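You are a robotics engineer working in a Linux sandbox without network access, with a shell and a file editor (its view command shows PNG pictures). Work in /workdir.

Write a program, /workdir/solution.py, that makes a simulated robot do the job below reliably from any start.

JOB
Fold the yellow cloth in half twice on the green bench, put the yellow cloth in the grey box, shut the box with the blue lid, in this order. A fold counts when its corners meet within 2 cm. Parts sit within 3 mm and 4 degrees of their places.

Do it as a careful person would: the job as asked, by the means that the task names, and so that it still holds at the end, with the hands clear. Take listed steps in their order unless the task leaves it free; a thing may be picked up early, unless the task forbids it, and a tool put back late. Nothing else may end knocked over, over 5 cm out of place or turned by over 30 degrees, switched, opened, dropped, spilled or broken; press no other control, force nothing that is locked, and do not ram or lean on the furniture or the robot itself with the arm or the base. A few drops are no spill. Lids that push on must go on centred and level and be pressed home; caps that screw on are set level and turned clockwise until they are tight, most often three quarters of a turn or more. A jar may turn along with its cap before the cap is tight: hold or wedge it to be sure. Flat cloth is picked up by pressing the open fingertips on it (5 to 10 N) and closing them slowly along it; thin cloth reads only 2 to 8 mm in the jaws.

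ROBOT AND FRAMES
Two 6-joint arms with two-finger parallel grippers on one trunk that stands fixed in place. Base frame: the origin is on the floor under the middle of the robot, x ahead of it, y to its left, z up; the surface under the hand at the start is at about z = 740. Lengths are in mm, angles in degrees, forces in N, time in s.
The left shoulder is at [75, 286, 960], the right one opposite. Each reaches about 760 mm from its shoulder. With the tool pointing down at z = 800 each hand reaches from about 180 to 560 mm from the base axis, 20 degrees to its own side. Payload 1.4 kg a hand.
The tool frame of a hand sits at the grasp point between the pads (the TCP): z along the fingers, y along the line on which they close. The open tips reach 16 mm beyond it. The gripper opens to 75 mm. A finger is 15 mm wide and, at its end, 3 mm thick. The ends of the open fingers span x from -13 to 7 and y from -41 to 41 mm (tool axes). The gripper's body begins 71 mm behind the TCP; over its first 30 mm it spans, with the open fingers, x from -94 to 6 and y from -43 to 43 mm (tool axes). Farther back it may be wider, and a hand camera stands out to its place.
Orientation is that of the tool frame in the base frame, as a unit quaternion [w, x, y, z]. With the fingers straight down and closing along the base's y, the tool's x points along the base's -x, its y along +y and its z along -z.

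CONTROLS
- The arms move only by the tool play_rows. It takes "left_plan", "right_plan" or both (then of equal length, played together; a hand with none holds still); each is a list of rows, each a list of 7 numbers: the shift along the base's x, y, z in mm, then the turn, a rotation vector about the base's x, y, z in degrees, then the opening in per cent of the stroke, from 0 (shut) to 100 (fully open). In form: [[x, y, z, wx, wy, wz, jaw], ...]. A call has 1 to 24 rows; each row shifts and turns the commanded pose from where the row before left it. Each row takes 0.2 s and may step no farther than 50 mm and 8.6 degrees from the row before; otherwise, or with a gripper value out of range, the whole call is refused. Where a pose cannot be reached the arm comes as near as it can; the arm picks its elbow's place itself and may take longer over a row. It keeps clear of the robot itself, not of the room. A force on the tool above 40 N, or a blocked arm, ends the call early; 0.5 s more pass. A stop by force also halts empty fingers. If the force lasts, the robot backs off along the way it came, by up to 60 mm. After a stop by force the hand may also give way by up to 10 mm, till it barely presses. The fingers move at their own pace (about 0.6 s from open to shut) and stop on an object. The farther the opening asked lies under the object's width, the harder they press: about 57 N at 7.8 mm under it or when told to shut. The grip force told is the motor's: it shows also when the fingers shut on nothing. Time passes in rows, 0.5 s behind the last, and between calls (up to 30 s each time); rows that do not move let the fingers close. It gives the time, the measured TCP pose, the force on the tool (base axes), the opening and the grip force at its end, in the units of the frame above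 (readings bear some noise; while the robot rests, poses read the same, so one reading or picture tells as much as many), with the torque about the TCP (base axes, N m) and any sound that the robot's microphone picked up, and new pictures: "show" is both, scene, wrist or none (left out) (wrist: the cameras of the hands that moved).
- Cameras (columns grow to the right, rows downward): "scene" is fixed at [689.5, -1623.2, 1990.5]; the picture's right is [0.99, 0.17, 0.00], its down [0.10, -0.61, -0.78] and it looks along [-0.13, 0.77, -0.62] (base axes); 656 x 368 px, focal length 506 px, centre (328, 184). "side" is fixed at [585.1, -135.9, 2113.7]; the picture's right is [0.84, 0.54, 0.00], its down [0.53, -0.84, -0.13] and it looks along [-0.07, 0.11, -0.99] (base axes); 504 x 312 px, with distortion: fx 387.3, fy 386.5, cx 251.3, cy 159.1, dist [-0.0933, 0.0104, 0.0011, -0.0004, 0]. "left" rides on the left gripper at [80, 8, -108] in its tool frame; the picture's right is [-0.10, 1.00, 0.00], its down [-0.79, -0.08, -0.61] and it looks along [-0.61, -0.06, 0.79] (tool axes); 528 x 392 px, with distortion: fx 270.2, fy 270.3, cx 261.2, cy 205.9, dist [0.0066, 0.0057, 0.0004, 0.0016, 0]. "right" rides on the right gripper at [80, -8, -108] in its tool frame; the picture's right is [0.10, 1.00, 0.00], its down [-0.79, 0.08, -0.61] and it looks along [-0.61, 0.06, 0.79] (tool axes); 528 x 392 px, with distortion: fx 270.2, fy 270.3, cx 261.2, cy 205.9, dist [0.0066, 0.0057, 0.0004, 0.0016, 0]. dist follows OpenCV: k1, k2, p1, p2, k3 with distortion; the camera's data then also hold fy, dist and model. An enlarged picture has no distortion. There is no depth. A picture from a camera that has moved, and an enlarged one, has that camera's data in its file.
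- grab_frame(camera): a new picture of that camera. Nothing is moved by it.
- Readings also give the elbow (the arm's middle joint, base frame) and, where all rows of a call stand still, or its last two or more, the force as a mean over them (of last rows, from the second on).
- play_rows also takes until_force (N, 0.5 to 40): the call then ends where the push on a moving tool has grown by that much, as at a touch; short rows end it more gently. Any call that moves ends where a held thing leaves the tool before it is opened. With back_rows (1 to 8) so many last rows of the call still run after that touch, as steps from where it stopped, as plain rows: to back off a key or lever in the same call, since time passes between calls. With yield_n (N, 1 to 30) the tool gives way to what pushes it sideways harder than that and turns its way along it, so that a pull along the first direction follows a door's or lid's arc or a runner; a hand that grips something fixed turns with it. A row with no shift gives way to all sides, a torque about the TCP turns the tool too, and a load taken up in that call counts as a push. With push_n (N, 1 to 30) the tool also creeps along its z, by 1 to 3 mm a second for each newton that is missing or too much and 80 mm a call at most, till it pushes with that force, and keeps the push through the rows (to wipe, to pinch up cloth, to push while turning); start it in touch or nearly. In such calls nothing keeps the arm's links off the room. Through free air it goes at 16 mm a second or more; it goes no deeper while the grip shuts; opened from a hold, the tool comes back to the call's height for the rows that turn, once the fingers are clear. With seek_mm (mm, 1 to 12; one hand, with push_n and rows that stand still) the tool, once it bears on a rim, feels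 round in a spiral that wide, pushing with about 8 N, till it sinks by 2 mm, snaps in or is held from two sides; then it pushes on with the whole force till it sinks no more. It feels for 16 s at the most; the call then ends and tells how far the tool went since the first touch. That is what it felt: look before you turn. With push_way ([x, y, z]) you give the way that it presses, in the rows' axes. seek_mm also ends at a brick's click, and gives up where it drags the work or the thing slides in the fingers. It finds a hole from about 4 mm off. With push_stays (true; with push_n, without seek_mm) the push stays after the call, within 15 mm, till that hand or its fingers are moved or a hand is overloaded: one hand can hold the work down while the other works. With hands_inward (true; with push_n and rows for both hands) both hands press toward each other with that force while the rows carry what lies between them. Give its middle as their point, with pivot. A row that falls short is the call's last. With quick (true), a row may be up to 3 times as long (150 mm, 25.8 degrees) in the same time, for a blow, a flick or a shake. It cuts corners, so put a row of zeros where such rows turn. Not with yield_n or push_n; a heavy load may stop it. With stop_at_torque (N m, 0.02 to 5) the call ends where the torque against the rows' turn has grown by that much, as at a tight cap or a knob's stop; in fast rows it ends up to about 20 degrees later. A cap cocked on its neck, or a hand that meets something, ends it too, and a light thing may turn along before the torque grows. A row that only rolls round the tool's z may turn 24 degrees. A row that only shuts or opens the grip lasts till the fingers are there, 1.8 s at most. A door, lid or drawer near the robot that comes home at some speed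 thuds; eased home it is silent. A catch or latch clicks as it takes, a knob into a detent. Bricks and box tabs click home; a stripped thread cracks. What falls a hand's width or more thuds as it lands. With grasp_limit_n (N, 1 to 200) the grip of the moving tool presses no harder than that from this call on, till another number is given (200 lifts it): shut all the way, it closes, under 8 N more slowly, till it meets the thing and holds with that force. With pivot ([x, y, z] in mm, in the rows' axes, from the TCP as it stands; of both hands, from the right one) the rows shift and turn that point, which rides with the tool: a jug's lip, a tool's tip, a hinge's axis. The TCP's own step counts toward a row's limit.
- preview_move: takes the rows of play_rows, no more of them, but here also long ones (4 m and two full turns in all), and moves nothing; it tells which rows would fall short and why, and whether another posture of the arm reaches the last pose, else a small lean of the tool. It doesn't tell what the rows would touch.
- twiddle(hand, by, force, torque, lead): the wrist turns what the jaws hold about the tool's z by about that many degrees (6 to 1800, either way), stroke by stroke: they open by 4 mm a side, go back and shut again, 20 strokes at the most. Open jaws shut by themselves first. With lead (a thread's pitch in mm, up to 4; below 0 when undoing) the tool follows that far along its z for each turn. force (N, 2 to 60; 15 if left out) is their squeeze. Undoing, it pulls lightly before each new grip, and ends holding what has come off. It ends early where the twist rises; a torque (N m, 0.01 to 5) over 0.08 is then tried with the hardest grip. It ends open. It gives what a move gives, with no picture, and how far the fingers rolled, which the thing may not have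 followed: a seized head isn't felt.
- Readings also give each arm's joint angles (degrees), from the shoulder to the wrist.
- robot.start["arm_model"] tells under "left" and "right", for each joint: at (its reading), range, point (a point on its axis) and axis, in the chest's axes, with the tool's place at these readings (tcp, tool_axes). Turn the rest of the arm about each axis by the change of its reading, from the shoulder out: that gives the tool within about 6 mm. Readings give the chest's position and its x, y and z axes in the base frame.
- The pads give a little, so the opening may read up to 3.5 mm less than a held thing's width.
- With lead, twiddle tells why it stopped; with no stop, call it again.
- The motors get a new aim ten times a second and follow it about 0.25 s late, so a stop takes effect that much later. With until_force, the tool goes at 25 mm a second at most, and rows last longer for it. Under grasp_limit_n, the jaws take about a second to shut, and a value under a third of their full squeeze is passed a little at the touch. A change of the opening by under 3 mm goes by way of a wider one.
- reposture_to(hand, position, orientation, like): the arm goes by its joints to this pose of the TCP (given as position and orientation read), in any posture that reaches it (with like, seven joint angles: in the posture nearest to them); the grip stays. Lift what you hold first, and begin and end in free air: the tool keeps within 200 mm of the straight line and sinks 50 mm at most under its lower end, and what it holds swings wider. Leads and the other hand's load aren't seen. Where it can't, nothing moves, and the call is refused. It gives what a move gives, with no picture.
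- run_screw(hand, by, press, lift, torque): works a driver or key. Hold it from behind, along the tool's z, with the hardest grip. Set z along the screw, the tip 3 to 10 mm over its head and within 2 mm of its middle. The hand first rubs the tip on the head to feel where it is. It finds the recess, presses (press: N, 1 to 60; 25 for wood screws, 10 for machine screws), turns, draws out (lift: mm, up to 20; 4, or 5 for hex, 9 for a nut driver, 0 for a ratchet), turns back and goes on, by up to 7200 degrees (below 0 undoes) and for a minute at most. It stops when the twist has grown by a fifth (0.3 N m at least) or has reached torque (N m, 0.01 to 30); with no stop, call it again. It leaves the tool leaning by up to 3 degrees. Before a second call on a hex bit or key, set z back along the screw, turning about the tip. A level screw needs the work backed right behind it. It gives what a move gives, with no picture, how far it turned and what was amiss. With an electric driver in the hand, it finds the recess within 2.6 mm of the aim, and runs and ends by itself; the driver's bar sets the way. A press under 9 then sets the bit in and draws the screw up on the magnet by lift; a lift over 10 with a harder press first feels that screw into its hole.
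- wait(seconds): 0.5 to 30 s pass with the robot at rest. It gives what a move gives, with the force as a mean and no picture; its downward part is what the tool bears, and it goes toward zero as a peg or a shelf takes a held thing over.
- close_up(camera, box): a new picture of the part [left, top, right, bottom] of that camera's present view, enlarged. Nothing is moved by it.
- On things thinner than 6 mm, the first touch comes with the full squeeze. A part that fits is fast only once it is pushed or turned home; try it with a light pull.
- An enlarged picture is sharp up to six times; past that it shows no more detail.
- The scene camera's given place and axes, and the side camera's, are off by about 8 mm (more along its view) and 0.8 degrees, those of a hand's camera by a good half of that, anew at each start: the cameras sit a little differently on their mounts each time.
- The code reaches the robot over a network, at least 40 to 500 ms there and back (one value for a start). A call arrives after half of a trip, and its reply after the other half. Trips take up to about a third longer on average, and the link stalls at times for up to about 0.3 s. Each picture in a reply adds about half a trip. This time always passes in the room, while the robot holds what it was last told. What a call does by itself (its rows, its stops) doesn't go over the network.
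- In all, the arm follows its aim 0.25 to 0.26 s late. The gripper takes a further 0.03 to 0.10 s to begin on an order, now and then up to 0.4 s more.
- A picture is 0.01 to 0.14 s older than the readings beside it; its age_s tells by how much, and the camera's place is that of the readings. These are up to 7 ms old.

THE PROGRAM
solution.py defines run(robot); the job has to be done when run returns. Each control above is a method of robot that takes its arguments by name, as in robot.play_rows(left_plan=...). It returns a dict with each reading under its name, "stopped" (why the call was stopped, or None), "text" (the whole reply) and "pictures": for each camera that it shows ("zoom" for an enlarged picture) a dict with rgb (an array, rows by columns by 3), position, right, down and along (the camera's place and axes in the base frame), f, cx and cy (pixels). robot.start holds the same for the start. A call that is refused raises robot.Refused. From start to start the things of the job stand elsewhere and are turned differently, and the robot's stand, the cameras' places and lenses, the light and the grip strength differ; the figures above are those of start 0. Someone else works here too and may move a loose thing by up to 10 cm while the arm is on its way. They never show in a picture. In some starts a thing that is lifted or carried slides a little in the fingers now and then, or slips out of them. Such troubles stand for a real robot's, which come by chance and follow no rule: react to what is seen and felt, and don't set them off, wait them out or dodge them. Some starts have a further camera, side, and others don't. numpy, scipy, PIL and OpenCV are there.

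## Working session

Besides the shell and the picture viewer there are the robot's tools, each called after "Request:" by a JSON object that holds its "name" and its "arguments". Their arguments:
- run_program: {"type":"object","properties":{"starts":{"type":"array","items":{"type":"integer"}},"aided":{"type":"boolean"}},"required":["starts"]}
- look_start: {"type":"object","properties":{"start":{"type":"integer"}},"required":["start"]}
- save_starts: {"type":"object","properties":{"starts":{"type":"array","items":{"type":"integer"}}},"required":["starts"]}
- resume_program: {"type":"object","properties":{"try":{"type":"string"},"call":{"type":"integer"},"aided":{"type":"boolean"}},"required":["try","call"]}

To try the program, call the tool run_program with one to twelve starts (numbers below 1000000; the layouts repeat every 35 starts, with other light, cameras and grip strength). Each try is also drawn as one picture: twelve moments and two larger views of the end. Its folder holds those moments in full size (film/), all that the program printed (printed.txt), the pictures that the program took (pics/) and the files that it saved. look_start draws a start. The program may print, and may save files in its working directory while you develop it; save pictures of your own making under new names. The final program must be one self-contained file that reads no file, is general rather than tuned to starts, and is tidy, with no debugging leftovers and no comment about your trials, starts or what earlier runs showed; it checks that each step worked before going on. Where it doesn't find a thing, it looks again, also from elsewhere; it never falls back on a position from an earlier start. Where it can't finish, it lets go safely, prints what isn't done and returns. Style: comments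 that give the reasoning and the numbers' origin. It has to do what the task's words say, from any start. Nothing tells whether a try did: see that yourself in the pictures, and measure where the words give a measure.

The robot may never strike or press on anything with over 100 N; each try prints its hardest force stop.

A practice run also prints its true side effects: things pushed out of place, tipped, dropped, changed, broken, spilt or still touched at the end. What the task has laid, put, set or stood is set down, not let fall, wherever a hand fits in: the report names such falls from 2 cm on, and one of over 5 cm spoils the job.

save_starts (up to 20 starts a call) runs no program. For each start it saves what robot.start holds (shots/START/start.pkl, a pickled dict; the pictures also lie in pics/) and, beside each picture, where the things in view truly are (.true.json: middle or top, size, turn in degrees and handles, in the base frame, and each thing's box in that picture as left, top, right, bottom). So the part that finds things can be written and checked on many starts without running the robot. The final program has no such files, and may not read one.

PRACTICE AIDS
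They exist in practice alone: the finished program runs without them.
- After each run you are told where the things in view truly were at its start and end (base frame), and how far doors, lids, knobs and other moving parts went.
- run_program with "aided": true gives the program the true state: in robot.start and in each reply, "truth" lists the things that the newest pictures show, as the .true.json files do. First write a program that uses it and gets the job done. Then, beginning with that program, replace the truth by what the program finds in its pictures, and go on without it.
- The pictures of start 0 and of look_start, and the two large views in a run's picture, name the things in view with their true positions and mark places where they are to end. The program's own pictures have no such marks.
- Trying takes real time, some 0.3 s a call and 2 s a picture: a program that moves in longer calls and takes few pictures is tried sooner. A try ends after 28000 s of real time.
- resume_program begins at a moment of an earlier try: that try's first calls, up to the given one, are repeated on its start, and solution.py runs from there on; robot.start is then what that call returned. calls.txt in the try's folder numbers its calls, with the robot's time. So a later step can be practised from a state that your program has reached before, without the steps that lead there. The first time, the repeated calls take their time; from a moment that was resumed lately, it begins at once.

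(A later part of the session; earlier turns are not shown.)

```bash
cd /workdir && cat src/b_job.py
```

```text
# (forward, outward, distance, yaw, tilt, ahead)
SURVEY = [(0, 120, 380, -10, 0, 18), (0, 120, 330, -95, 0, 20), (60, 130, 260, 45, -10, 15),
          (40, 90, 230, -25, 20, 31), (-90, 160, 260, -50, 0, 15)]
SEARCH = [(400, 150), (600, 150), (400, 400), (600, 400)]
DRAG = 30.0

Fold = namedtuple("Fold", "opening force inset open_inset pull lean thickness")
FIRST = Fold(38.0, 7.0, 12.0, 12.0, 8.0, 20.0, 1.5)
SECOND = Fold(66.0, 7.0, 8.0, 25.0, 4.0, 50.0, 10.0)
SCOOP = dict(opening=50.0, bite=35.0, lean=7.0, sweep=1.0, force=6.0)


def view_from(rig, goals):
    goals = {arm: goal for arm, goal in goals.items() if goal is not None}
    if goals:
        rig.travel(goals, STROKE)
    return [rig.look(arm) for arm in goals]


def search(rig, finder):
    """Looks all over the bench till the finder gives something."""
    views = rig.look_fixed()
    for x, y in SEARCH:
        found = finder(views)
        if found is not None:
            return found
        views += view_from(rig, {arm: viewpoint(arm, np.array([x, arm.side * y, rig.bench]), 400, 0) for arm in rig.arms})
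    return finder(views)


def survey(rig):
    for _ in range(3):
        corners = search(rig, lambda views: find_cloth(views, rig.bench))
        if corners is None:
            raise Trouble("the cloth is not to be seen")
        views = []
        for forward, outward, distance, yaw, tilt, ahead in SURVEY:
            views += view_from(rig, {arm: viewpoint(arm, corners.mean(axis=0) + [forward, arm.side * outward, 0],
                                                    distance, arm.side * yaw, tilt, ahead) for arm in rig.arms})
        corners = find_cloth(views, rig.bench)
        if corners is None:
            continue
        sheet, agreed = calibrate(rig.arms, views, corners, rig.bench)
        if agreed:
            rig.bench = sheet.middle[2]
            for view in views:
                view.place, view.axes = view.arm.camera(view.angles)
            rig.chart(views)
            rig.places = {"cloth": sheet.middle}
            for slab in (BOX, LID):
                pose = spot_slab(views, slab, rig.bench + slab.top)
                rig.places[slab.name] = None if pose is None else pose[0]
            return sheet
        for arm in rig.arms:
            arm.errors = ERROR_MEAN.copy()
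    raise Trouble("the pictures of the cloth do not agree")


def inspect(rig, thickness):
    for _ in range(3):
        middle = rig.places["cloth"]
        views = view_from(rig, {arm: viewpoint(arm, middle + [0, arm.side * 120, 0], 350, -65 * arm.side, ahead=19) for arm in rig.arms})
        rig.chart(views)
        sheet = trace_sheet(views, rig.bench, thickness)
        if sheet is None:
            corners = search(rig, lambda views: find_cloth(views, rig.bench))
            if corners is None:
                break
            rig.places["cloth"] = corners.mean(axis=0)
            continue
        rig.places["cloth"] = sheet.middle
        note("inspect", np.round(sheet.corners[:, :2]).tolist(), sheet.lengths); draw(rig, views, sheet, "inspect")  #D
        if np.linalg.norm(sheet.middle - middle) < 50:
            return sheet
    raise Trouble("the cloth is not to be seen")


def pair(rig, middle, angle, span, tilts, lean=0.0):
    across = heading(angle + 90)
    return {arm: (middle + arm.side * span / 2 * across, turn(-lean * across) @ hand_axes(angle - 90 * arm.side, tilt))
            for arm, tilt in zip(rig.arms, tilts)}


def fold_line(sheet, fold, loose):
    angle = 0.0 if fold is FIRST else wrap(bearing(sheet.edges[sheet.facing(loose)]), 180)
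    left = sheet.facing(heading(angle + 90))
    ends = [sheet.on_edge(k) - sheet.normals[k] * (fold.open_inset if sheet.normals[k] @ loose > 0 else fold.inset)
            for k in (left, (left + 2) % 4)]
    line = ends[0] - ends[1]
    return (ends[0] + ends[1]) / 2 + UP, bearing(line) - 90, np.linalg.norm(line)


def pinch_tilts(rig, fold, middle, angle, span, spare=0.0):
    if fold is FIRST:
        choices = [(15, 15), (24, 15), (15, 24), (24, 24)]
    else:
        choices = [(far, near) if angle < 0 else (near, far) for far, near in ((20, 32), (26, 26), (14, 38), (30, 22))]
    for tilts in choices:
        if all(arm.reaches(tip + 8 * UP + spare * way, rot, 4.0)
               for arm, (tip, rot) in pair(rig, middle, angle, span, tilts).items()
               for way in (unit((tip - arm.base) * [1, 1, 0]), -AHEAD)):
            return np.array(tilts, float)
    return None


def laying(site, way, size, fold):
    """Places of the fold line and shares of the lean, from hanging free to lying with its middle at the site."""
    drop = (size - fold.opening) / 2
    end = site + way * (drop - size / 4)
    return [(end - back * way + high * UP, share) for back, high, share in (
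        (drop + DRAG + 10, drop + 15, 0.5), (drop + DRAG - 5, drop - 8, 0.6), (DRAG + 20, 30, 1), (DRAG, 20, 1), (0, 16, 1))]


def strip_site(rig, size):
    room, sites = rig.room(), []
    for angle in (-55, -50, -45, 45, 50, 55):
        ahead, across = heading(angle), heading(angle + 90)
        rim = np.array([a * ahead * size / 4 + b * across * size / 2 for a in (-1, 0, 1) for b in np.linspace(-1, 1, 7)])
        for x in range(340, 560, 10):
            for y in range(-140, 150, 10):
                site = np.array([x, y, rig.bench])
                margin = min(room(site + rim).min(), room(site + DRAG * ahead + rim).min() + 10)
                if margin > -30 and pinch_tilts(rig, SECOND, site, wrap(angle + 90, 180), size / 2 - 25, 16) is not None:
                    sites.append((2 * max(0, 20 - margin) + 0.5 * abs(abs(angle) - 45) + 0.1 * math.hypot(x - 420, y), angle, site))
    plans = []
    for cost, angle, site in sorted(sites, key=lambda choice: choice[0])[:150]:
        path = [pair(rig, place - back * AHEAD, angle, size, (15, 15), share * FIRST.lean)
                for (place, share), back in zip(laying(site, -heading(angle), size, FIRST)[::4], (0, 8))]
        plans.append((cost + max(arm.ease(*pose)[1] for poses in path for arm, pose in poses.items()), site, angle, path))
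    for cost, site, angle, path in sorted(plans, key=lambda plan: plan[0])[:30]:
        if cost < np.inf and rig.allows([eased(poses) for poses in path]):
            note("strip site", cost, site, angle)  #D
            return site, angle
    raise Trouble("there is no room to lay the cloth")


def packet_site(rig, size):
    room, box = rig.room(), rig.places["box"]
    rim = np.array([[a, b, 0] for a in (-1, 0, 1, 1.4) for b in (-1, 0, 1)]) * size / 4
    clear = -30 if box is None else max(-30, box[1] + BOX.half + 230)
    sites = [np.array([x, y, rig.bench]) for x in range(380, 520, 10) for y in range(-120, 110, 10)]
    return min(sites, key=lambda site: 3 * max(0, 25 - room(site + rim).min()) + math.hypot(site[0] - 440, site[1] - clear)), 0.0


def draw_near(rig, sheet, fold, loose):
    """Pulls the cloth by its near edge to where both hands reach the fold line."""
    room, (middle, angle, span) = rig.room(), fold_line(sheet, fold, loose)
    rim = np.array([sheet.on_edge(k, share) for k in range(4) for share in np.linspace(0, 1, 7)])
    shifts = [np.array([x, y, 0.0]) for x in range(-250, 10, 10) for y in range(-150, 160, 10)]
    shifts.sort(key=lambda shift: math.hypot(shift[0], 2 * shift[1]) + 5 * max(0, 15 - room(rim + shift).min()))
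    shift = next((shift for shift in shifts if pinch_tilts(rig, fold, middle + shift, angle, span, 20) is not None), None)
    if shift is None:
        raise Trouble("the cloth cannot be brought within reach")
    note("draw near", shift)  #D
    near = sheet.facing(-AHEAD)
    poses = {arm: (sheet.on_edge(near, 0.5 - 0.37 * arm.side) - 15 * sheet.normals[near] + UP, hand_axes(0, 25)) for arm in rig.arms}
    rig.travel(raised(poses, 80), 25)
    rig.move([raised(poses, 7)], 70)
    rig.press(poses, 5)
    rig.follow({arm: [arm.order(tip + t * shift, rot, -5 * UP) for t in np.linspace(0.2, 1, 5)] for arm, (tip, rot) in poses.items()}, 50)
    poses = shifted(poses, shift)
    rig.move([poses, raised(poses, 80)], 70)
    rig.places["cloth"] = sheet.middle + shift


def lies_still(views, sheet):
    points = np.array([sheet.on_edge(k, share) - 9 * sheet.normals[k] + 2 * UP for k in range(4) for share in np.linspace(0.1, 0.9, 9)])
    return sum(view.at(view.green, view.pixels(points)).sum() for view in views) < 3


def extent(view, start, way):
    """How far the cloth reaches from a point along a way, or None where its end is hidden."""
    steps = np.arange(40, 200, 1.0)
    pixels = view.pixels(start + np.outer(steps, way))
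    yellow, green = view.at(view.yellow, pixels), view.at(view.green, pixels)
    if not yellow.any():
        return None
    last = np.nonzero(yellow)[0].max()
    return steps[last] if green[last:last + 12].any() else None


def pinch(rig, sheet, grips, opening, force):
    arms = list(grips)
    rig.move([raised(grips, 60), shifted(grips, 7 * UP)], 80, opening)
    rig.settle(shifted(grips, 7 * UP))
    if not lies_still([rig.look(arm) for arm in arms], sheet):
        raise Trouble("the cloth has been moved")
    rig.press(grips, force)
    show(rig, "press", arms, grips)  #D
    rig.hold(arms, list(np.linspace(opening, 0, 2 + int(opening / 6))[1:]) + [0, 0])
    show(rig, "shut", arms, grips)  #D
    if min(arm.width for arm in arms) < EMPTY:
        unpinch(rig, grips, opening, force)
        raise Trouble("the fingers shut on nothing")


def unpinch(rig, grips, opening, force):
    rig.press(grips, force)
    rig.hold(list(grips), list(np.linspace(0, opening + 8, 8)[1:]) + [opening + 8])
    rig.move([grips, raised(grips, 60)], 70)


def carry(rig, stations, speed):
    rig.move([eased(poses) for poses in stations], speed)
    show(rig, "carry", list(stations[0]), stations[-1])  #D
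    if min(arm.width for arm in stations[0]) < EMPTY:
        raise Trouble("the cloth slipped out of the fingers")


def release(rig, poses):
    rig.hold(list(poses), [5, 10, 16, 16])
    back = {arm: (tip - 35 * rot[:, 2], rot) for arm, (tip, rot) in eased(poses).items()}
    apart = {arm: (tip + 40 * rot[:, 0] * [1, 1, 0], rot) for arm, (tip, rot) in back.items()}
    rig.move([eased(back), raised(apart, 80)], 70)


def fold_cloth(rig, sheet, fold, loose, size):
    """Lifts the cloth by both ends of the fold line and lays it down doubled; gives the way its loose ends point."""
    middle, angle, span = fold_line(sheet, fold, loose)
    tilts = pinch_tilts(rig, fold, middle, angle, span, 2)
    if tilts is None:
        draw_near(rig, sheet, fold, loose)
        return None
    rig.travel(raised(pair(rig, middle, angle, span + 40, tilts), 100), fold.opening)
    site, final = strip_site(rig, size) if fold is FIRST else packet_site(rig, size)
    views = [rig.look(arm) for arm in rig.arms]
    if not lies_still(views, sheet):
        raise Trouble("the cloth has been moved")
    sheet = trace_sheet(views, rig.bench, fold.thickness, sheet.corners)
    middle, angle, span = fold_line(sheet, fold, loose)
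    note("fold", np.round(sheet.corners[:, :2]).tolist(), sheet.lengths, middle, angle, span, tilts, site, final)  #D
    grips = pair(rig, middle, angle, span, tilts)
    pinch(rig, sheet, grips, fold.opening, fold.force)
    for arm in rig.arms:
        view = rig.look(arm)
        start = arm.tip() * [1, 1, 0] + UP * (rig.bench + 2) - 14 * arm.side * heading(angle + 90)
        note("extent", arm.name, [extent(view, start, sign * heading(angle)) for sign in (1, -1)]); keep(view.rgb, "shut")  #D
        arm.trim = np.zeros(6)
    rig.move([grips], 80)
    stations = laying(site, -heading(final), size, fold)
    top, last = stations[0][0][2] - middle[2], np.full(2, tilts.mean())
    carry(rig, [pair(rig, middle + high * UP, angle, span + fold.pull, tilts) for high in (15, 60, 100, top)], 70)
    for arm in rig.arms: snap(rig, arm, "lift")  #D
    start = middle + top * UP
    carry(rig, [pair(rig, start + t * (stations[0][0] - start) + 35 * math.sin(math.pi * t) ** 0.5 * UP, angle + t * (final - angle),
                     span + fold.pull, tilts + t * (last - tilts), t * fold.lean / 2) for t in (0.15, 0.5, 0.85, 1.0)], 90)
    rig.places["cloth"] = site
    path = [pair(rig, place, final, span + fold.pull, last, share * fold.lean) for place, share in stations[1:]]
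    carry(rig, path, 50)
    release(rig, path[-1])
    return heading(final)


def shape(sheet, size):
    short, long = np.sort([sheet.lengths[::2].mean(), sheet.lengths[1::2].mean()]) / size
    if short > 0.92:
        return 0
    if 0.42 < short < 0.56 and long > 0.92:
        return 1
    if 0.42 < short and long < 0.57:
        return 2
    return None


def locate(rig, slab, arm, height=None):
    """The box or lid as one hand's camera sees it from above."""
    height = rig.bench + slab.top if height is None else height
    for _ in range(4):
        place = rig.places[slab.name]
        if place is None:
            pose = search(rig, lambda views: spot_slab(views, slab, height))
            if pose is None:
                break
            place = pose[0]
        views = view_from(rig, {arm: viewpoint(arm, place, 310, 0, -10, 21)})
        for view in views: keep(view.rgb, "locate")  #D
        pose = spot_slab(views, slab, height) if views else None
        rig.places[slab.name] = None if pose is None else pose[0]
        if pose is not None and np.linalg.norm(pose[0] - place) < 40:
            pose, sides = trace_slab(views, slab, pose, [10, 10, 1.5, 0.2, 0.2, 5])
            if sides >= 3:
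                rig.chart(views)
                rig.places[slab.name] = pose[0]
                return pose
    raise Trouble(f"the {slab.name} is not to be seen")


def pack(rig, packet, loose, size):
    arm, opening, bite, tilt = rig.right, SCOOP["opening"], SCOOP["bite"], 10.0
    rig.travel({rig.left: rig.home(rig.left)})
    box = locate(rig, BOX, arm)

    def held(place, yaw, lean):
        return {arm: (place, turn(-lean * heading(yaw + 90)) @ hand_axes(yaw + 90, tilt))}

    spine = packet.facing(-loose)
    inward = unit(packet.normals[(spine + 2) % 4] - packet.normals[spine])
    along, angle = np.cross(UP, inward), bearing(inward)
    tip = packet.on_edge(spine) + inward * (bite - opening / 2)
    tip += along * ((packet.middle - tip) @ along) + 3 * UP
    grip = held(tip, angle, SCOOP["lean"])
    rig.travel(raised(grip, 100), opening)
    rig.move([shifted(grip, 12 * UP)], 80, opening)
    rig.settle(shifted(grip, 12 * UP))
    if not lies_still([rig.look(arm)], packet):
        raise Trouble("the cloth has been moved")
    rig.press(grip, SCOOP["force"])
    tipzoom(rig, arm, "Ypress")  #D
    jaws = list(np.linspace(opening, 0, 2 + int(opening / 6))[1:]) + [0, 0]
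    track = [arm.order(tip + inward * SCOOP["sweep"] * (opening - jaw) / 2, grip[arm][1], -SCOOP["force"] * UP) for jaw in jaws]
    rig.play({arm: track[:5]}, jaws[:5]); tipzoom(rig, arm, "Yhalf"); track, jaws = track[5:], jaws[5:]  #D
    rig.play({arm: track}, jaws)
    tip = tip + inward * SCOOP["sweep"] * opening / 2
    show(rig, "shut", [arm], held(tip, angle, SCOOP["lean"])); tipzoom(rig, arm, "Yshut")  #D
    arm.trim = np.zeros(6)
    rig.move([held(tip, angle, SCOOP["lean"])], 80)
    carry(rig, [held(tip + forward * heading(angle) + high * UP, angle, lean)
                for forward, high, lean in ((15, 50, 7), (50, 150, 10), (50, 200, 10))], 70)
    snap(rig, arm, "Yhang")  #D
    yaw = wrap(bearing(box[1][:, 0]), 90)
    floor = box[0] - UP * (BOX.depth - 4)
    path = [held(floor + forward * heading(yaw) + high * UP, yaw, lean)
            for forward, high, lean in ((120, 200, 20), (120, 150, 20), (60, 140, 25), (0, 90, 25), (-30, 35, 25), (-48, 14, 20))]
    carry(rig, path[:1], 110)
    carry(rig, path[1:], 50)
    rig.hold([arm], [5, 10, 14, 14])
    rig.move([raised(path[-1], 25), raised(path[-1], 100)], 60)
    return box


def knob_grip(lid, yaw, tilt):
    rot = turn(np.degrees(np.cross(UP, lid[1][:, 2]))) @ hand_axes(yaw, tilt)
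    return lid[0] + 14.5 * lid[1][:, 2] + rot @ (TIP - [-1, 0, 7]), rot


def carried(grip, lid, goal):
    """The hand pose that brings the lid, held with this grip, to the goal."""
    change = goal[1] @ lid[1].T
    return goal[0] + change @ (grip[0] - lid[0]), change @ grip[1]


def plan_lid(arm, lid, goal, aligned):
    best = np.inf, None, None
    own = wrap(bearing(lid[1][:, 0]), 90)
    for yaw in (own + np.arange(-90, 91, 90) if aligned else np.arange(-90, 91, 15)):
        for tilt in range(5, 45, 5):
            grip = knob_grip(lid, yaw, tilt)
            for quarter in range(4):
                end = goal[0], turn(UP * 90 * quarter) @ goal[1]
                twist = abs(wrap(bearing(end[1][:, 0]) - bearing(lid[1][:, 0])))
                cost = tilt + 0.1 * twist + 0.1 * abs(yaw)
                poses = grip, carried(grip, lid, end)
                if cost < best[0] and all(arm.reaches(tip + UP * high, rot, 8.0) for tip, rot in poses for high in (0, 65)):
                    best = cost, (yaw, tilt), end
    return best[1:]


def take_lid(rig, arm, lid, yaw, tilt):
    grip = {arm: knob_grip(lid, yaw, tilt)}
    rig.travel(raised(grip, 90), 55)
    rig.move([shifted(grip, 35 * UP)], 70)
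    lid, sides = trace_slab([rig.look(arm)], LID, lid, [5, 5, 1, 0.3, 0.3, 3])
    if sides < 2:
        raise Trouble("the lid has been moved")
    grip = {arm: knob_grip(lid, yaw, tilt)}
    rig.move([shifted(grip, 3 * UP)], 50)
    rig.settle(grip, 1.5)
    rig.hold([arm], [40, 30, 20, 10, 10])
    show(rig, "knob", [arm], grip)  #D
    if not 15 < arm.width < 35:
        raise Trouble("the fingers missed the knob")
    in_hand = (arm.tip(), arm.pose()[1]), lid
    arm.trim = np.zeros(6)
    rig.move([shifted(grip, 20 * UP)], 40)
    return lid_in_hand(rig, arm, in_hand)


def lid_in_hand(rig, arm, in_hand):
    """Where the held lid is now; gives the hand's pose and the lid's."""
    if not 15 < arm.width < 35:
        raise Trouble("the lid slipped out of the fingers")
    hand = arm.tip(), arm.pose()[1]
    view = rig.look(arm)
    keep(view.rgb, "held"); note("expect", carried(in_hand[1], in_hand[0], hand)[0])  #D
    lid, sides = trace_slab([view], LID, carried(in_hand[1], in_hand[0], hand), [3, 3, 1.5, 1, 1, 3])
    return hand, lid


def drop_lid(rig, arm):
    rig.hold([arm], [28, 34, 42, 50, 50])
    arm.trim = np.zeros(6)
    hand = {arm: (arm.tip(), arm.pose()[1])}
    rig.move([raised(hand, 40), raised(hand, 90)], 70)


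def relay(rig, lid):
    arm, room = rig.left, rig.room()
    rim = np.array([[a, b, 0] for a in (-1, 0, 1) for b in (-1, 0, 1)]) * LID.half
    sites = [np.array([x, y, rig.bench + LID.top]) for x in range(340, 500, 10) for y in range(-80, 90, 10)]
    site = min(sites, key=lambda site: 3 * max(0, 25 - room(site + rim).min()) + math.hypot(site[0] - 400, site[1]))
    grip, goal = plan_lid(arm, lid, (site, np.eye(3)), False)
    note("relay", site, grip)  #D
    if grip is None:
        raise Trouble("the lid is out of reach")
    hand, lid = take_lid(rig, arm, lid, *grip)
    over = goal[0] + 18 * UP, goal[1]
    rig.move([{arm: carried(hand, lid, between(lid, over, t))} for t in (0.25, 0.5, 0.75, 1)], 100)
    rig.places["lid"] = site
    hand, lid = lid_in_hand(rig, arm, (hand, lid))
    poses = {arm: carried(hand, lid, goal)}
    rig.move([shifted(poses, 3 * UP)], 40)
    rig.press(poses, 3)
    show(rig, "set", [arm], poses)  #D
    rig.move([poses], 40)
    drop_lid(rig, arm)


def put_on(rig, lid, box, grip, goal):
    arm = rig.right
    hand, lid = take_lid(rig, arm, lid, *grip)
    over = goal[0] + 16 * UP, goal[1]
    high = np.r_[lid[0][:2], max(lid[0][2], over[0][2])], lid[1]
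    rig.move([{arm: carried(hand, lid, high)}], 60)
    underside(rig, high[0])  #D
    rig.move([{arm: carried(hand, lid, between(high, over, t))} for t in (0.25, 0.5, 0.75, 1)], 100)
    hand, lid = lid_in_hand(rig, arm, (hand, lid))
    poses = {arm: carried(hand, lid, goal)}
    rig.move([shifted(poses, 10 * UP)], 30)
    rig.settle(shifted(poses, 10 * UP), 0.7)
    truth(rig, "above")  #D
    rig.press(poses, 5)
    show(rig, "seat", [arm], poses); truth(rig, "seat")  #D
    rig.move([poses], 40)
    drop_lid(rig, arm)
    rig.places["lid"] = goal[0]


def shut(rig):
    rig.travel({rig.right: rig.home(rig.right)})
    relay(rig, locate(rig, LID, rig.left))
    rig.travel({rig.left: rig.home(rig.left)})
    box = locate(rig, BOX, rig.right)
    lid = locate(rig, LID, rig.right)
    grip, goal = plan_lid(rig.right, lid, (box[0] + UP * LID.depth, box[1]), True)
    note("put on", grip)  #D
    put_on(rig, lid, box, grip, goal)
    locate(rig, LID, rig.right, goal[0][2])


def let_go(rig):
    for arm in rig.arms:
        arm.trim = np.zeros(6)
    rig.hold(rig.arms, [10, 20, 30])
    rig.move([raised({arm: (arm.tip(), arm.pose()[1]) for arm in rig.arms}, 80)], 70)


def run(robot):
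    rig = Rig(robot)
    begin(rig)  #D
    sheet = survey(rig)
    size, loose = sheet.lengths.mean(), AHEAD
    for _ in range(7):
        try:
            folds = shape(sheet, size)
            note("== state", folds, rig.reply["time_s"]); checkpoint(rig, f"s{folds}", sheet=(sheet.corners, sheet.bows), loose=loose, size=size); corner_views(rig, sheet, folds, loose)  #D
            if folds is None:
                print("not done")
                return
            if folds == 2:
                pack(rig, sheet, loose, size)
                break
            pointing = fold_cloth(rig, sheet, (FIRST, SECOND)[folds], loose, size)
            loose = loose if pointing is None else pointing
        except Trouble as trouble:
            note("TROUBLE", trouble)  #D
            let_go(rig)
        sheet = inspect(rig, 10.0)
    box_view(rig); checkpoint(rig, "in")  #D
    shut(rig)
    rig.travel({arm: rig.home(arm) for arm in rig.arms})
    truth(rig, "end")  #D
```

```bash
cd /workdir && cat src/dbg.py dev/b.sh dev/x.sh dev/v.sh dev/g.sh
```

```text
import pickle, builtins, time
np.set_printoptions(precision=1,suppress=True,linewidth=220,legacy='1.25')
_LOG=open('log.txt','w'); _N=[0]; _T={}
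def note(*a): builtins.print(*[round(float(x),2) if isinstance(x,(float,np.floating)) else x for x in a],file=_LOG,flush=True)
def keep(rgb,tag):
    _N[0]+=1; cv2.imwrite(f'z{_N[0]:02d}_{tag}.png',rgb[...,::-1])
def snap(rig,arm,tag):
    v=rig.look(arm); keep(v.rgb,tag+'_'+arm.name[0]); return v
def show(rig,tag,arms=None,goal=None):
    for a in arms or rig.arms:
        g=''
        if goal: G=goal[a]; g=('err',a.tip()-G[0],turn_vector(a.pose()[1]@G[1].T))
        note(tag,a.name[0],rig.reply['time_s'],a.tip(),*g,'F',a.force,'w',a.width)
def zoom(rig,cam,P,mm,tag=''):
    p=rig.start0['pictures'][cam]
    c=View(p).pixels(P)[0]; r=mm*p['f']/np.linalg.norm(np.array(P)-p['position']); h,w=p['rgb'].shape[:2]
    rr=rig.robot.close_up(camera=cam,box=[int(max(0,c[0]-r)),int(max(0,c[1]-r*.7)),int(min(w,c[0]+r)),int(min(h,c[1]+r*.7))])
    keep(rr['pictures']['zoom']['rgb'],tag)
def truth(rig,tag):
    r=rig.robot.grab_frame(camera='right')
    for t in r.get('truth',[]):
        if t['name'] in('blue lid','grey box'): note('  truth',tag,t['name'],t['centre'],t['yaw'],t['tilt'],t['foot_top_z'])
class Counter:
    def __init__(s,robot): s._r=robot; s.n=0; s.t=0
    def __getattr__(s,k):
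        v=getattr(s._r,k)
        if callable(v) and k!='Refused':
            def f(**kw):
                s.n+=1; r=v(**kw); s.t=r.get('time_s',s.t)
                for t in r.get('truth',[]):
                    if 'centre' in t:
                        o=_T.get(t['name'])
                        if o is None or np.linalg.norm(np.array(o)-t['centre'])>(1.5 if t['name']=='grey box' else 8):
                            note('  [moved]',s.n,s.t,t['name'],t['centre'],t.get('yaw','')); _T[t['name']]=t['centre']
                snd=[l for l in r.get('text','').split('\n') if 'sound' in l or 'heard' in l]
                if snd: note('  [sound]',s.n,s.t,snd)
                return r
            return f
        return v
def begin(rig):
    rig.start0=rig.robot.start; rig.robot=Counter(rig.robot); note('cameras',rig.fixed)
def checkpoint(rig,name,**kw):
    rig.hold(rig.arms[:1],[rig.arms[0].jaw])
    st={k:v for k,v in rig.start0.items()}; st['pictures']={c:{k:(v if k!='rgb' else np.zeros_like(v)) for k,v in p.items()} for c,p in st['pictures'].items()}
    pickle.dump(dict(start=st,arms=[(a.errors,a.command,a.jaw) for a in rig.arms],bench=rig.bench,free=rig.free,places=rig.places,n=rig.robot.n,kw=kw),open(f'{name}_{rig.robot.n}.ck','wb'))
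    note('CHECKPOINT',name,'call',rig.robot.n)
def resume(robot):
    import base64,zlib,types
    d=pickle.loads(zlib.decompress(base64.b64decode(CK)))
    rig=Rig(types.SimpleNamespace(start=d['start'])); rig.robot=Counter(robot); rig.robot.n=d['n']; rig.bench=d['bench']; rig.reply=robot.start
    rig.start0=d['start']; rig.free=d['free']; rig.places=d['places']
    for a,(e,c,j) in zip(rig.arms,d['arms']): a.errors,a.command,a.jaw=e,c,j; a.read(robot.start); a.adrift=False
    return rig,d['kw']
def draw(rig,views,sheet,tag,marks=(),size=220):
    c=sheet.middle; g=np.stack(np.meshgrid(np.arange(size,-size,-1.),np.arange(size,-size,-1.),2.0,indexing='ij'),-1)[:,:,0]+c
    for v in views:
        px=v.pixels(g).reshape(2*size,2*size,2).astype(np.float32)
        im=cv2.remap(v.rgb,px[...,0],px[...,1],cv2.INTER_CUBIC)
        P=lambda p:(int(size-(p[1]-c[1])),int(size-(p[0]-c[0])))
        for k in range(4):
            for t in np.linspace(0,1,21): cv2.circle(im,P(sheet.on_edge(k,t)),1,(255,0,0),-1)
        for m in marks: cv2.circle(im,P(m),3,(0,0,255),-1)
        keep(im,tag+'_'+(v.arm.name[0] if v.arm else 'f'))
def closeup(rig,arm,P,tag,z=3,half=45,step=.2):
    v=View(rig.start0['pictures'][arm.name],arm); c=v.pixels(P)[0]
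    r=half*1.5*v.focal/np.linalg.norm(P-v.place)
    box=[int(max(0,c[0]-r)),int(max(0,c[1]-r)),int(min(528,c[0]+r)),int(min(392,c[1]+r))]
    if box[2]-box[0]<20 or box[3]-box[1]<20: return
    pic=rig.robot.close_up(camera=arm.name,box=box)['pictures']['zoom']; w=View(pic,arm)
    ax=np.arange(half,-half,-step); g=np.stack(np.meshgrid(ax,ax,z,indexing='ij'),-1)[:,:,0]+P
    px=w.pixels(g).reshape(len(ax),len(ax),2).astype(np.float32); im=cv2.remap(w.rgb,px[...,0],px[...,1],cv2.INTER_CUBIC)
    n=int(10/step); im=np.clip(im.astype(np.float32)*2.6-1.6*cv2.GaussianBlur(im,(0,0),1.2/step),0,255).astype(np.uint8); im[n//2::n,n//2::n]=(255,0,0); im[n//2+1::n,n//2::n]=(255,0,0); im[n//2::n,n//2+1::n]=(255,0,0); im[n//2+1::n,n//2+1::n]=(255,0,0); keep(im,tag)
def corner_views(rig,sheet,folds,loose):
    if not folds: return
    k=sheet.facing(loose); P=sorted((sheet.corners[k],sheet.corners[(k+1)%4]),key=lambda p:-p[1])
    if folds==1:
        goals={a:viewpoint(a,p,240,-30*a.side,-5,14) for a,p in zip(rig.arms,P)}
        view_from(rig,goals)
        for a,p in zip(rig.arms,P): closeup(rig,a,p,'Xc1',half=35)
    else:
        a=rig.right
        rig.travel({rig.left:rig.home(rig.left),a:viewpoint(a,sheet.middle+[-10,0,0],320,0,-12,18)},75)
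        closeup(rig,a,sheet.middle,'Xpacket',half=110,step=.4)
        side=getattr(rig,'open_side',None)
        if side:
            a=rig.left if side>0 else rig.right; w=rig.way; o=np.cross(UP,w)*side; C=max(sheet.corners,key=lambda p:p@(w+o))
            rig.travel({rig.right:rig.home(rig.right)})
            rig.travel(eased({a:(C-25*w+10*o+45*UP,hand_axes(bearing(w)-80*side,25))}),75)
            v=View(rig.start0['pictures'][a.name],a); c=v.pixels(C)[0]; r=35*v.focal/np.linalg.norm(C-v.place)
            pic=rig.robot.close_up(camera=a.name,box=[int(max(0,c[0]-r)),int(max(0,c[1]-r)),int(min(528,c[0]+r)),int(min(392,c[1]+r))])['pictures']['zoom']
            im=pic['rgb'].copy(); w=View(pic,a)
            for p in w.pixels([C+i*rig.way+j*o+4*UP for i in range(-40,41,10) for j in range(-40,41,10)]): cv2.circle(im,(int(p[0]),int(p[1])),2,(255,0,0),-1)
            keep(im[::-1,::-1],'Xside')
def box_view(rig):
    a=rig.right; B=rig.places['box']
    rig.travel({a:viewpoint(a,B+[-10,0,-30],330,0,-12,18)},75)
    closeup(rig,a,B+[0,0,-41],'Xbox',half=105,step=.4)
def underside(rig,P):
    pass
def tipzoom(rig,arm,tag,w=70):
    v=View(rig.start0['pictures'][arm.name],arm); c=v.pixels(arm.tip())[0]
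    pic=rig.robot.close_up(camera=arm.name,box=[int(c[0]-w*1.1),int(max(0,c[1]-w*1.2)),int(c[0]+w*1.1),int(min(392,c[1]+w*0.7))])['pictures']['zoom']
    keep(pic['rgb'][::-1,::-1],tag+'_'+arm.name[0])
LAYOUTS={0: [379.0, -26.0, 392.0, 344.0], 1: [479.0, -72.0, 436.0, 246.0], 2: [447.0, -26.0, 412.0, 326.0], 3: [392.0, 21.0, 432.0, 356.0], 4: [375.0, 2.0, 519.0, 420.0], 5: [485.0, -31.0, 489.0, 315.0], 6: [558.0, -131.0, 626.0, 242.0], 7: [515.0, -38.0, 479.0, 251.0], 8: [514.0, -42.0, 570.0, 317.0], 9: [396.0, -46.0, 459.0, 301.0], 10: [380.0, -56.0, 454.0, 301.0], 11: [448.0, -67.0, 377.0, 327.0], 12: [458.0, -19.0, 472.0, 371.0], 13: [426.0, -17.0, 504.0, 355.0], 14: [416.0, -40.0, 440.0, 389.0], 15: [434.0, -15.0, 448.0, 346.0], 16: [424.0, -136.0, 404.0, 256.0], 17: [499.0, -89.0, 532.0, 323.0], 18: [547.0, -85.0, 544.0, 221.0], 19: [464.0, -10.0, 498.0, 382.0], 20: [449.0, 33.0, 538.0, 372.0], 21: [493.0, -42.0, 443.0, 329.0], 22: [412.0, -37.0, 371.0, 266.0], 23: [369.0, -37.0, 507.0, 324.0], 24: [454.0, -19.0, 629.0, 313.0], 25: [417.0, -14.0, 407.0, 409.0], 26: [469.0, -140.0, 509.0, 220.0], 27: [583.0, 47.0, 559.0, 362.0], 28: [524.0, 39.0, 567.0, 370.0], 29: [447.0, -70.0, 516.0, 322.0], 30: [489.0, -28.0, 411.0, 296.0], 31: [427.0, -10.0, 512.0, 299.0], 32: [478.0, -69.0, 513.0, 307.0], 33: [400.0, 29.0, 527.0, 418.0], 34: [455.0, -25.0, 583.0, 277.0]}
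def which(robot):
    t={k['name']:k for k in robot.start['truth']}; c=[*t['yellow cloth']['centre'][:2],*t['blue lid']['centre'][:2]]
    return min(LAYOUTS,key=lambda n:np.abs(np.array(LAYOUTS[n])-c).sum())
cd /workdir
if [ -n "$1" ]; then python3 -c "
import base64,zlib,sys
print('CK=',base64.b64encode(zlib.compress(open('$1','rb').read())))" > dev/_ck.py; cat src/a_base.py src/b_job.py src/dbg.py dev/_ck.py $2 > solution.py
else cat src/a_base.py src/b_job.py src/dbg.py > solution.py; fi
python3 -m py_compile solution.py; python3 -m pyflakes solution.py 2>/dev/null | grep -v "multiple\|unused"; date
cd /workdir; cat src/a_base.py src/b_job.py src/dbg.py "$@" dev/wrap.py > solution.py; python3 -m py_compile solution.py; date
# usage: v.sh ck exp.py 'dict(...)'
cd /workdir; echo "P=$3" > dev/_p.py; bash dev/b.sh $1 "$2 dev/_p.py dev/wrap.py"
# usage: g.sh 'grep pattern' 'picture glob' cols width  -> over the starts of the newest run
cd /workdir; rm -f dev/m.png; date; n=$(ls runs | tail -1 | cut -c1-3); f=""
for d in $(ls -dv runs/${n}_*); do echo "## $d"; grep -E "$1" $d/log.txt | sed -E "s/\[.*err.*\] w/w/; s/array//g" | grep -v "moved. [123] " | cut -c1-${W:-170}; f="$f $(ls $d/$2 2>/dev/null)"; done
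[ -n "$3" ] && python3 dev/mont.py $3 $4 $f
```

```bash
cd /workdir && sed -n 358,436p src/a_base.py; cat dev/wrap.py dev/mont.py; cat dev/e17.py
```

```text
def trace_sheet(views, bench, thickness, guess=None):
    corners = find_cloth(views, bench) if guess is None else guess
    if corners is None:
        return None
    points, weights = [], []
    for view in views:
        seen = view.on_level(view.cloth_border(4), bench + 2)
        sight = seen - view.place
        normals = outline_miss(seen[:, :2], corners[:, :2], np.zeros((4, EDGE_TERMS)))[1]
        slope = (sight[:, :2] * normals).sum(axis=1) / -sight[:, 2]
        hidden = thickness * np.maximum(slope, 0)
        points.append(seen[:, :2] - normals * hidden[:, None] / 2)
        weights.append(1 / np.hypot(np.linalg.norm(sight, axis=1) / 250 * np.hypot(1, slope), hidden / 2))
    points, weights = np.vstack(points), np.concatenate(weights)
    near = np.abs(outline_miss(points, corners[:, :2], np.zeros((4, EDGE_TERMS)))[0]) < 45
    points, weights = points[near], weights[near]

    def miss(x):
        return outline_miss(points, x[:8].reshape(4, 2), x[8:].reshape(4, -1))[0] * weights

    x = fit([(miss, np.arange(8 + 4 * EDGE_TERMS))], np.r_[corners[:, :2].ravel(), np.zeros(4 * EDGE_TERMS)],
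            np.r_[np.full(8, 10.0), np.tile(4.0 / (1 + np.arange(EDGE_TERMS)), 4)], [20, 10, 6, 4, 3, 3])
    sheet = Sheet(np.c_[x[:8].reshape(4, 2), np.full(4, bench)], x[8:].reshape(4, -1))
    sheet.points = points
    return sheet


def calibrate(arms, views, corners, bench, bench_sigma=3.0):
    shape = 9 + 4 * EDGE_TERMS
    mean = [np.r_[corners[:, :2].ravel(), bench, np.zeros(4 * EDGE_TERMS)]]
    sigma = [np.r_[np.full(8, 50.0), bench_sigma, np.tile(10.0 / (1 + np.arange(EDGE_TERMS)), 4)]]
    own, blocks, edges = {}, [], []
    for arm in arms:
        own[arm] = sum(map(len, mean)) + np.arange(len(ERROR_MEAN))
        mean.append(ERROR_MEAN)
        sigma.append(ERROR_SIGMA)

    def edge_block(view, rays, moments):
        cameras = {}

        def miss(x):
            key = x[shape:].tobytes()
            if key not in cameras:
                cameras[key] = view.arm.camera(view.angles, x[shape:-6], moments, x[-6:])
            place, axes = cameras[key]
            ways = rays @ axes.T
            depth = (x[8] + 1.5 - place[2]) / np.minimum(ways[:, 2], -0.05)
            off, normals = outline_miss(place[:2] + ways[:, :2] * depth[:, None],
                                        x[:8].reshape(4, 2), x[9:shape].reshape(4, -1))
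            slant = np.abs(ways[:, 2]) / np.hypot(ways[:, 2], (ways[:, :2] * normals).sum(axis=1))
            return off * slant * view.focal / depth / 0.7
        return miss

    def apex_block(view, sign, ray):
        def miss(x):
            offset, axes = view.arm.lens(x)
            local = (APEX * [1, sign, 1] - offset) @ axes
            return (local[:2] / local[2] - ray[:2]) * view.focal / 0.7
        return miss

    def square(x):
        sides = np.linalg.norm(x.reshape(4, 2) - np.roll(x.reshape(4, 2), 1, axis=0), axis=1)
        return np.r_[(sides - sides.mean()) / 4, (np.linalg.norm(x[:2] - x[4:6]) - np.linalg.norm(x[2:4] - x[6:])) / 10]

    def anchor_block(arm):
        angles = np.mean([view.angles for view in views if view.arm is arm], axis=0)
        read, moments = arm.chain(angles)[0], arm.moments(angles)
        return lambda x: (arm.chain(angles + arm.slack(angles, x, moments))[0] + x[15:] - read) / 4

    blocks += [(square, np.arange(8))] + [(anchor_block(arm), own[arm]) for arm in arms]
    for view in views:
        play = sum(map(len, mean)) + np.arange(6)
        mean.append(np.zeros(6))
        sigma.append(PLAY)
        pixels = view.cloth_border()
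        near = np.linalg.norm(view.on_level(pixels, bench) - corners.mean(axis=0), axis=1) < 300
        edges.append((edge_block(view, view.rays(pixels[near]), view.arm.moments(view.angles)),
                      np.r_[np.arange(shape), own[view.arm], play]))
        blocks += [(apex_block(view, sign, view.rays([pixel])[0]), own[view.arm])

_run=run
def run(robot):
    import traceback
    try: _run(robot)
    except Exception as e: note('TROUBLE crash',repr(e),[f'{f.name}:{f.lineno}' for f in traceback.extract_tb(e.__traceback__)][1:])
import sys,cv2,numpy as np,os
def mont(files,out,cols=3,w=528):
    ims=[]
    for f in files:
        im=cv2.imread(f) if isinstance(f,str) else f
        h=int(round(im.shape[0]*w/im.shape[1]))
        im=cv2.resize(im,(w,h),interpolation=cv2.INTER_AREA if w<im.shape[1] else cv2.INTER_CUBIC)
        if isinstance(f,str): cv2.putText(im,os.path.basename(os.path.dirname(f)).split('start')[-1]+' '+os.path.basename(f)[4:-4],(5,16),0,0.55,(0,0,255),2)
        ims.append(im)
    rows=[]
    for r in range(0,len(ims),cols):
        rr=ims[r:r+cols]; H=max(i.shape[0] for i in rr)
        rr=[np.pad(i,((0,H-i.shape[0]),(0,0),(0,0))) for i in rr]
        row=np.hstack(rr); rows.append(np.pad(row,((0,0),(0,cols*w-row.shape[1]),(0,0))))
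    cv2.imwrite(out,np.vstack(rows))
if __name__=='__main__':
    mont(sys.argv[3:],'/workdir/dev/m.png',int(sys.argv[1]),int(sys.argv[2]))
def fold1(rig, sheet, size, site, final, P):
    fold=FIRST
    middle, angle, span = fold_line(sheet, fold, AHEAD)
    tilts = pinch_tilts(rig, fold, middle, angle, span, 2)
    rig.travel(raised(pair(rig, middle, angle, span + 40, tilts), 100), fold.opening)
    views = [rig.look(arm) for arm in rig.arms]
    sheet = trace_sheet(views, rig.bench, fold.thickness, sheet.corners)
    middle, angle, span = fold_line(sheet, fold, AHEAD)
    grips = pair(rig, middle, angle, span, tilts)
    pinch(rig, sheet, grips, fold.opening, fold.force)
    for arm in rig.arms: arm.trim = np.zeros(6)
    rig.move([grips], 80)
    way=heading(final)
    stations = laying(site, way, size, fold)
    top, last = stations[0][0][2] - middle[2], np.full(2, 10.)
    carry(rig, [pair(rig, middle + high * UP, angle, span + fold.pull, tilts) for high in (15, 60, 100, top)], 70)
    start = middle + top * UP
    carry(rig, [pair(rig, start + t * (stations[0][0] - start) + 35 * math.sin(math.pi * t) ** 0.5 * UP, angle + t * (final - angle),
                     span + fold.pull, tilts + t * (last - tilts), 0) for t in (0.15, 0.5, 0.85, 1.0)], 90)
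    rig.places["cloth"] = site
    path = [pair(rig, place, final, span + fold.pull, last, -share * P['lean']) for place, share in stations[1:]]
    carry(rig, path, 50)
    jaws=[5,10,16,24,30]
    rig.play({a:[a.order(*eased(shifted(path[-1],way*j/2))[a]) for j in jaws] for a in rig.arms},jaws)
    end=shifted(path[-1],way*(15+P['push'])-P['down']*UP)
    rig.move([eased(end),raised(end,70)],50)
    return -way

def fold2(rig, sheet, size, loose, P):
    k=sheet.facing(loose); s=(k+2)%4
    def line(sheet):
        n=unit(sheet.normals[k]-sheet.normals[s]); along=np.cross(UP,n)
        centre=(sheet.on_edge((k+1)%4)+sheet.on_edge((k+3)%4))/2
        edge=sheet.on_edge(k); edge=edge+along*((centre-edge)@along)
        ends=[edge-P['oi']*n, edge-P['width']*n]
        ends.sort(key=lambda p:-p[1]); l=ends[0]-ends[1]
        return (ends[0]+ends[1])/2+UP, bearing(l)-90, np.linalg.norm(l)
    middle,angle,span=line(sheet)
    tilts=np.array((P['far'],P['near']) if angle<0 else (P['near'],P['far']),float)
    tilts=np.array((P['far'],P['near']) if heading(angle+90)[0]>0 else (P['near'],P['far']),float)
    rig.travel(raised(pair(rig,middle,angle,span+40,tilts),80),P['opening'])
    views=[rig.look(a) for a in rig.arms]
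    again=trace_sheet([views[0 if loose[1]>0 else 1]],rig.bench,4.0,sheet.corners); note('edge again',(again.on_edge(k)-sheet.on_edge(k))@sheet.normals[k], 'width',(sheet.on_edge(k)-sheet.on_edge(s))@sheet.normals[k])
    middle,angle,span=line(sheet); note('fold2',middle,angle,span,tilts,sheet.lengths,sheet.bows[k],sheet.bows[s])
    grips=pair(rig,middle,angle,span,tilts)
    rig.open_side=np.sign(loose[1])
    oa,sa=rig.arms if loose[1]>0 else rig.arms[::-1]
    rig.move([raised(grips, 40), shifted(grips, 9 * UP)], 80, P['opening'])
    rig.settle(shifted(grips, 9 * UP))
    rig.press(grips, P['force']); show(rig,'press',None,grips); tipzoom(rig,sa,'Xp',100)
    rig.hold(rig.arms, list(np.linspace(P['opening'], 0, 2 + int(P['opening'] / 6))[1:]) + [0, 0]); show(rig,'shut',None,grips); tipzoom(rig,sa,'Xs',100)
    for arm in rig.arms: arm.trim = np.zeros(6)
    rig.move([grips], 80)
    fold=Fold(P['opening'],7,0,0,P['pull'],P['lean2'],10)
    site,final=packet_site(rig,size)
    stations = laying(site, -heading(final), size, fold)
    top, last = stations[0][0][2] - middle[2], np.full(2, tilts.mean())
    carry(rig, [pair(rig, middle + high * UP, angle, span + fold.pull, tilts) for high in (15, 60, 100, top)], 70)
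    tipzoom(rig,oa,'Xlift',150); tipzoom(rig,sa,'Xlift',150)
    start = middle + top * UP
    carry(rig, [pair(rig, start + t * (stations[0][0] - start) + 35 * math.sin(math.pi * t) ** 0.5 * UP, angle + t * (final - angle),
                     span + fold.pull, tilts + t * (last - tilts), t * fold.lean / 2) for t in (0.15, 0.5, 0.85, 1.0)], 90)
    rig.places["cloth"] = site
    path = [pair(rig, place, final, span + fold.pull, last, share * fold.lean) for place, share in stations[1:]]
    carry(rig, path, 50)
    release(rig, path[-1])
    return heading(final)

D=dict(lean=10,push=15,down=6,oi=6,width=143,far=10,near=30,opening=38,force=7,pull=4,lean2=40)
VAR={1:dict(width=141),2:dict(width=147),12:dict(width=147),13:dict(width=141),14:dict(width=152),15:dict(width=152)}
def run(robot):
    rig=Rig(robot); begin(rig); L,R=rig.arms
    P={**D,**VAR[which(robot)]}; note('VAR',VAR[which(robot)])
    sg=1 if which(robot) in (2,14,13) else -1
    sheet=survey(rig); size=sheet.lengths.mean()
    loose=fold1(rig,sheet,size,np.array([410.,20*sg,rig.bench]),-45*sg,P)
    sheet=inspect(rig,10.0)
    checkpoint(rig,'s1',sheet=(sheet.corners,sheet.bows),loose=loose,size=size)
    loose=fold2(rig,sheet,size,loose,P)
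    sheet=inspect(rig,10.0); corner_views(rig,sheet,2,loose)
    checkpoint(rig,'s2',sheet=(sheet.corners,sheet.bows),loose=loose,size=size)
```

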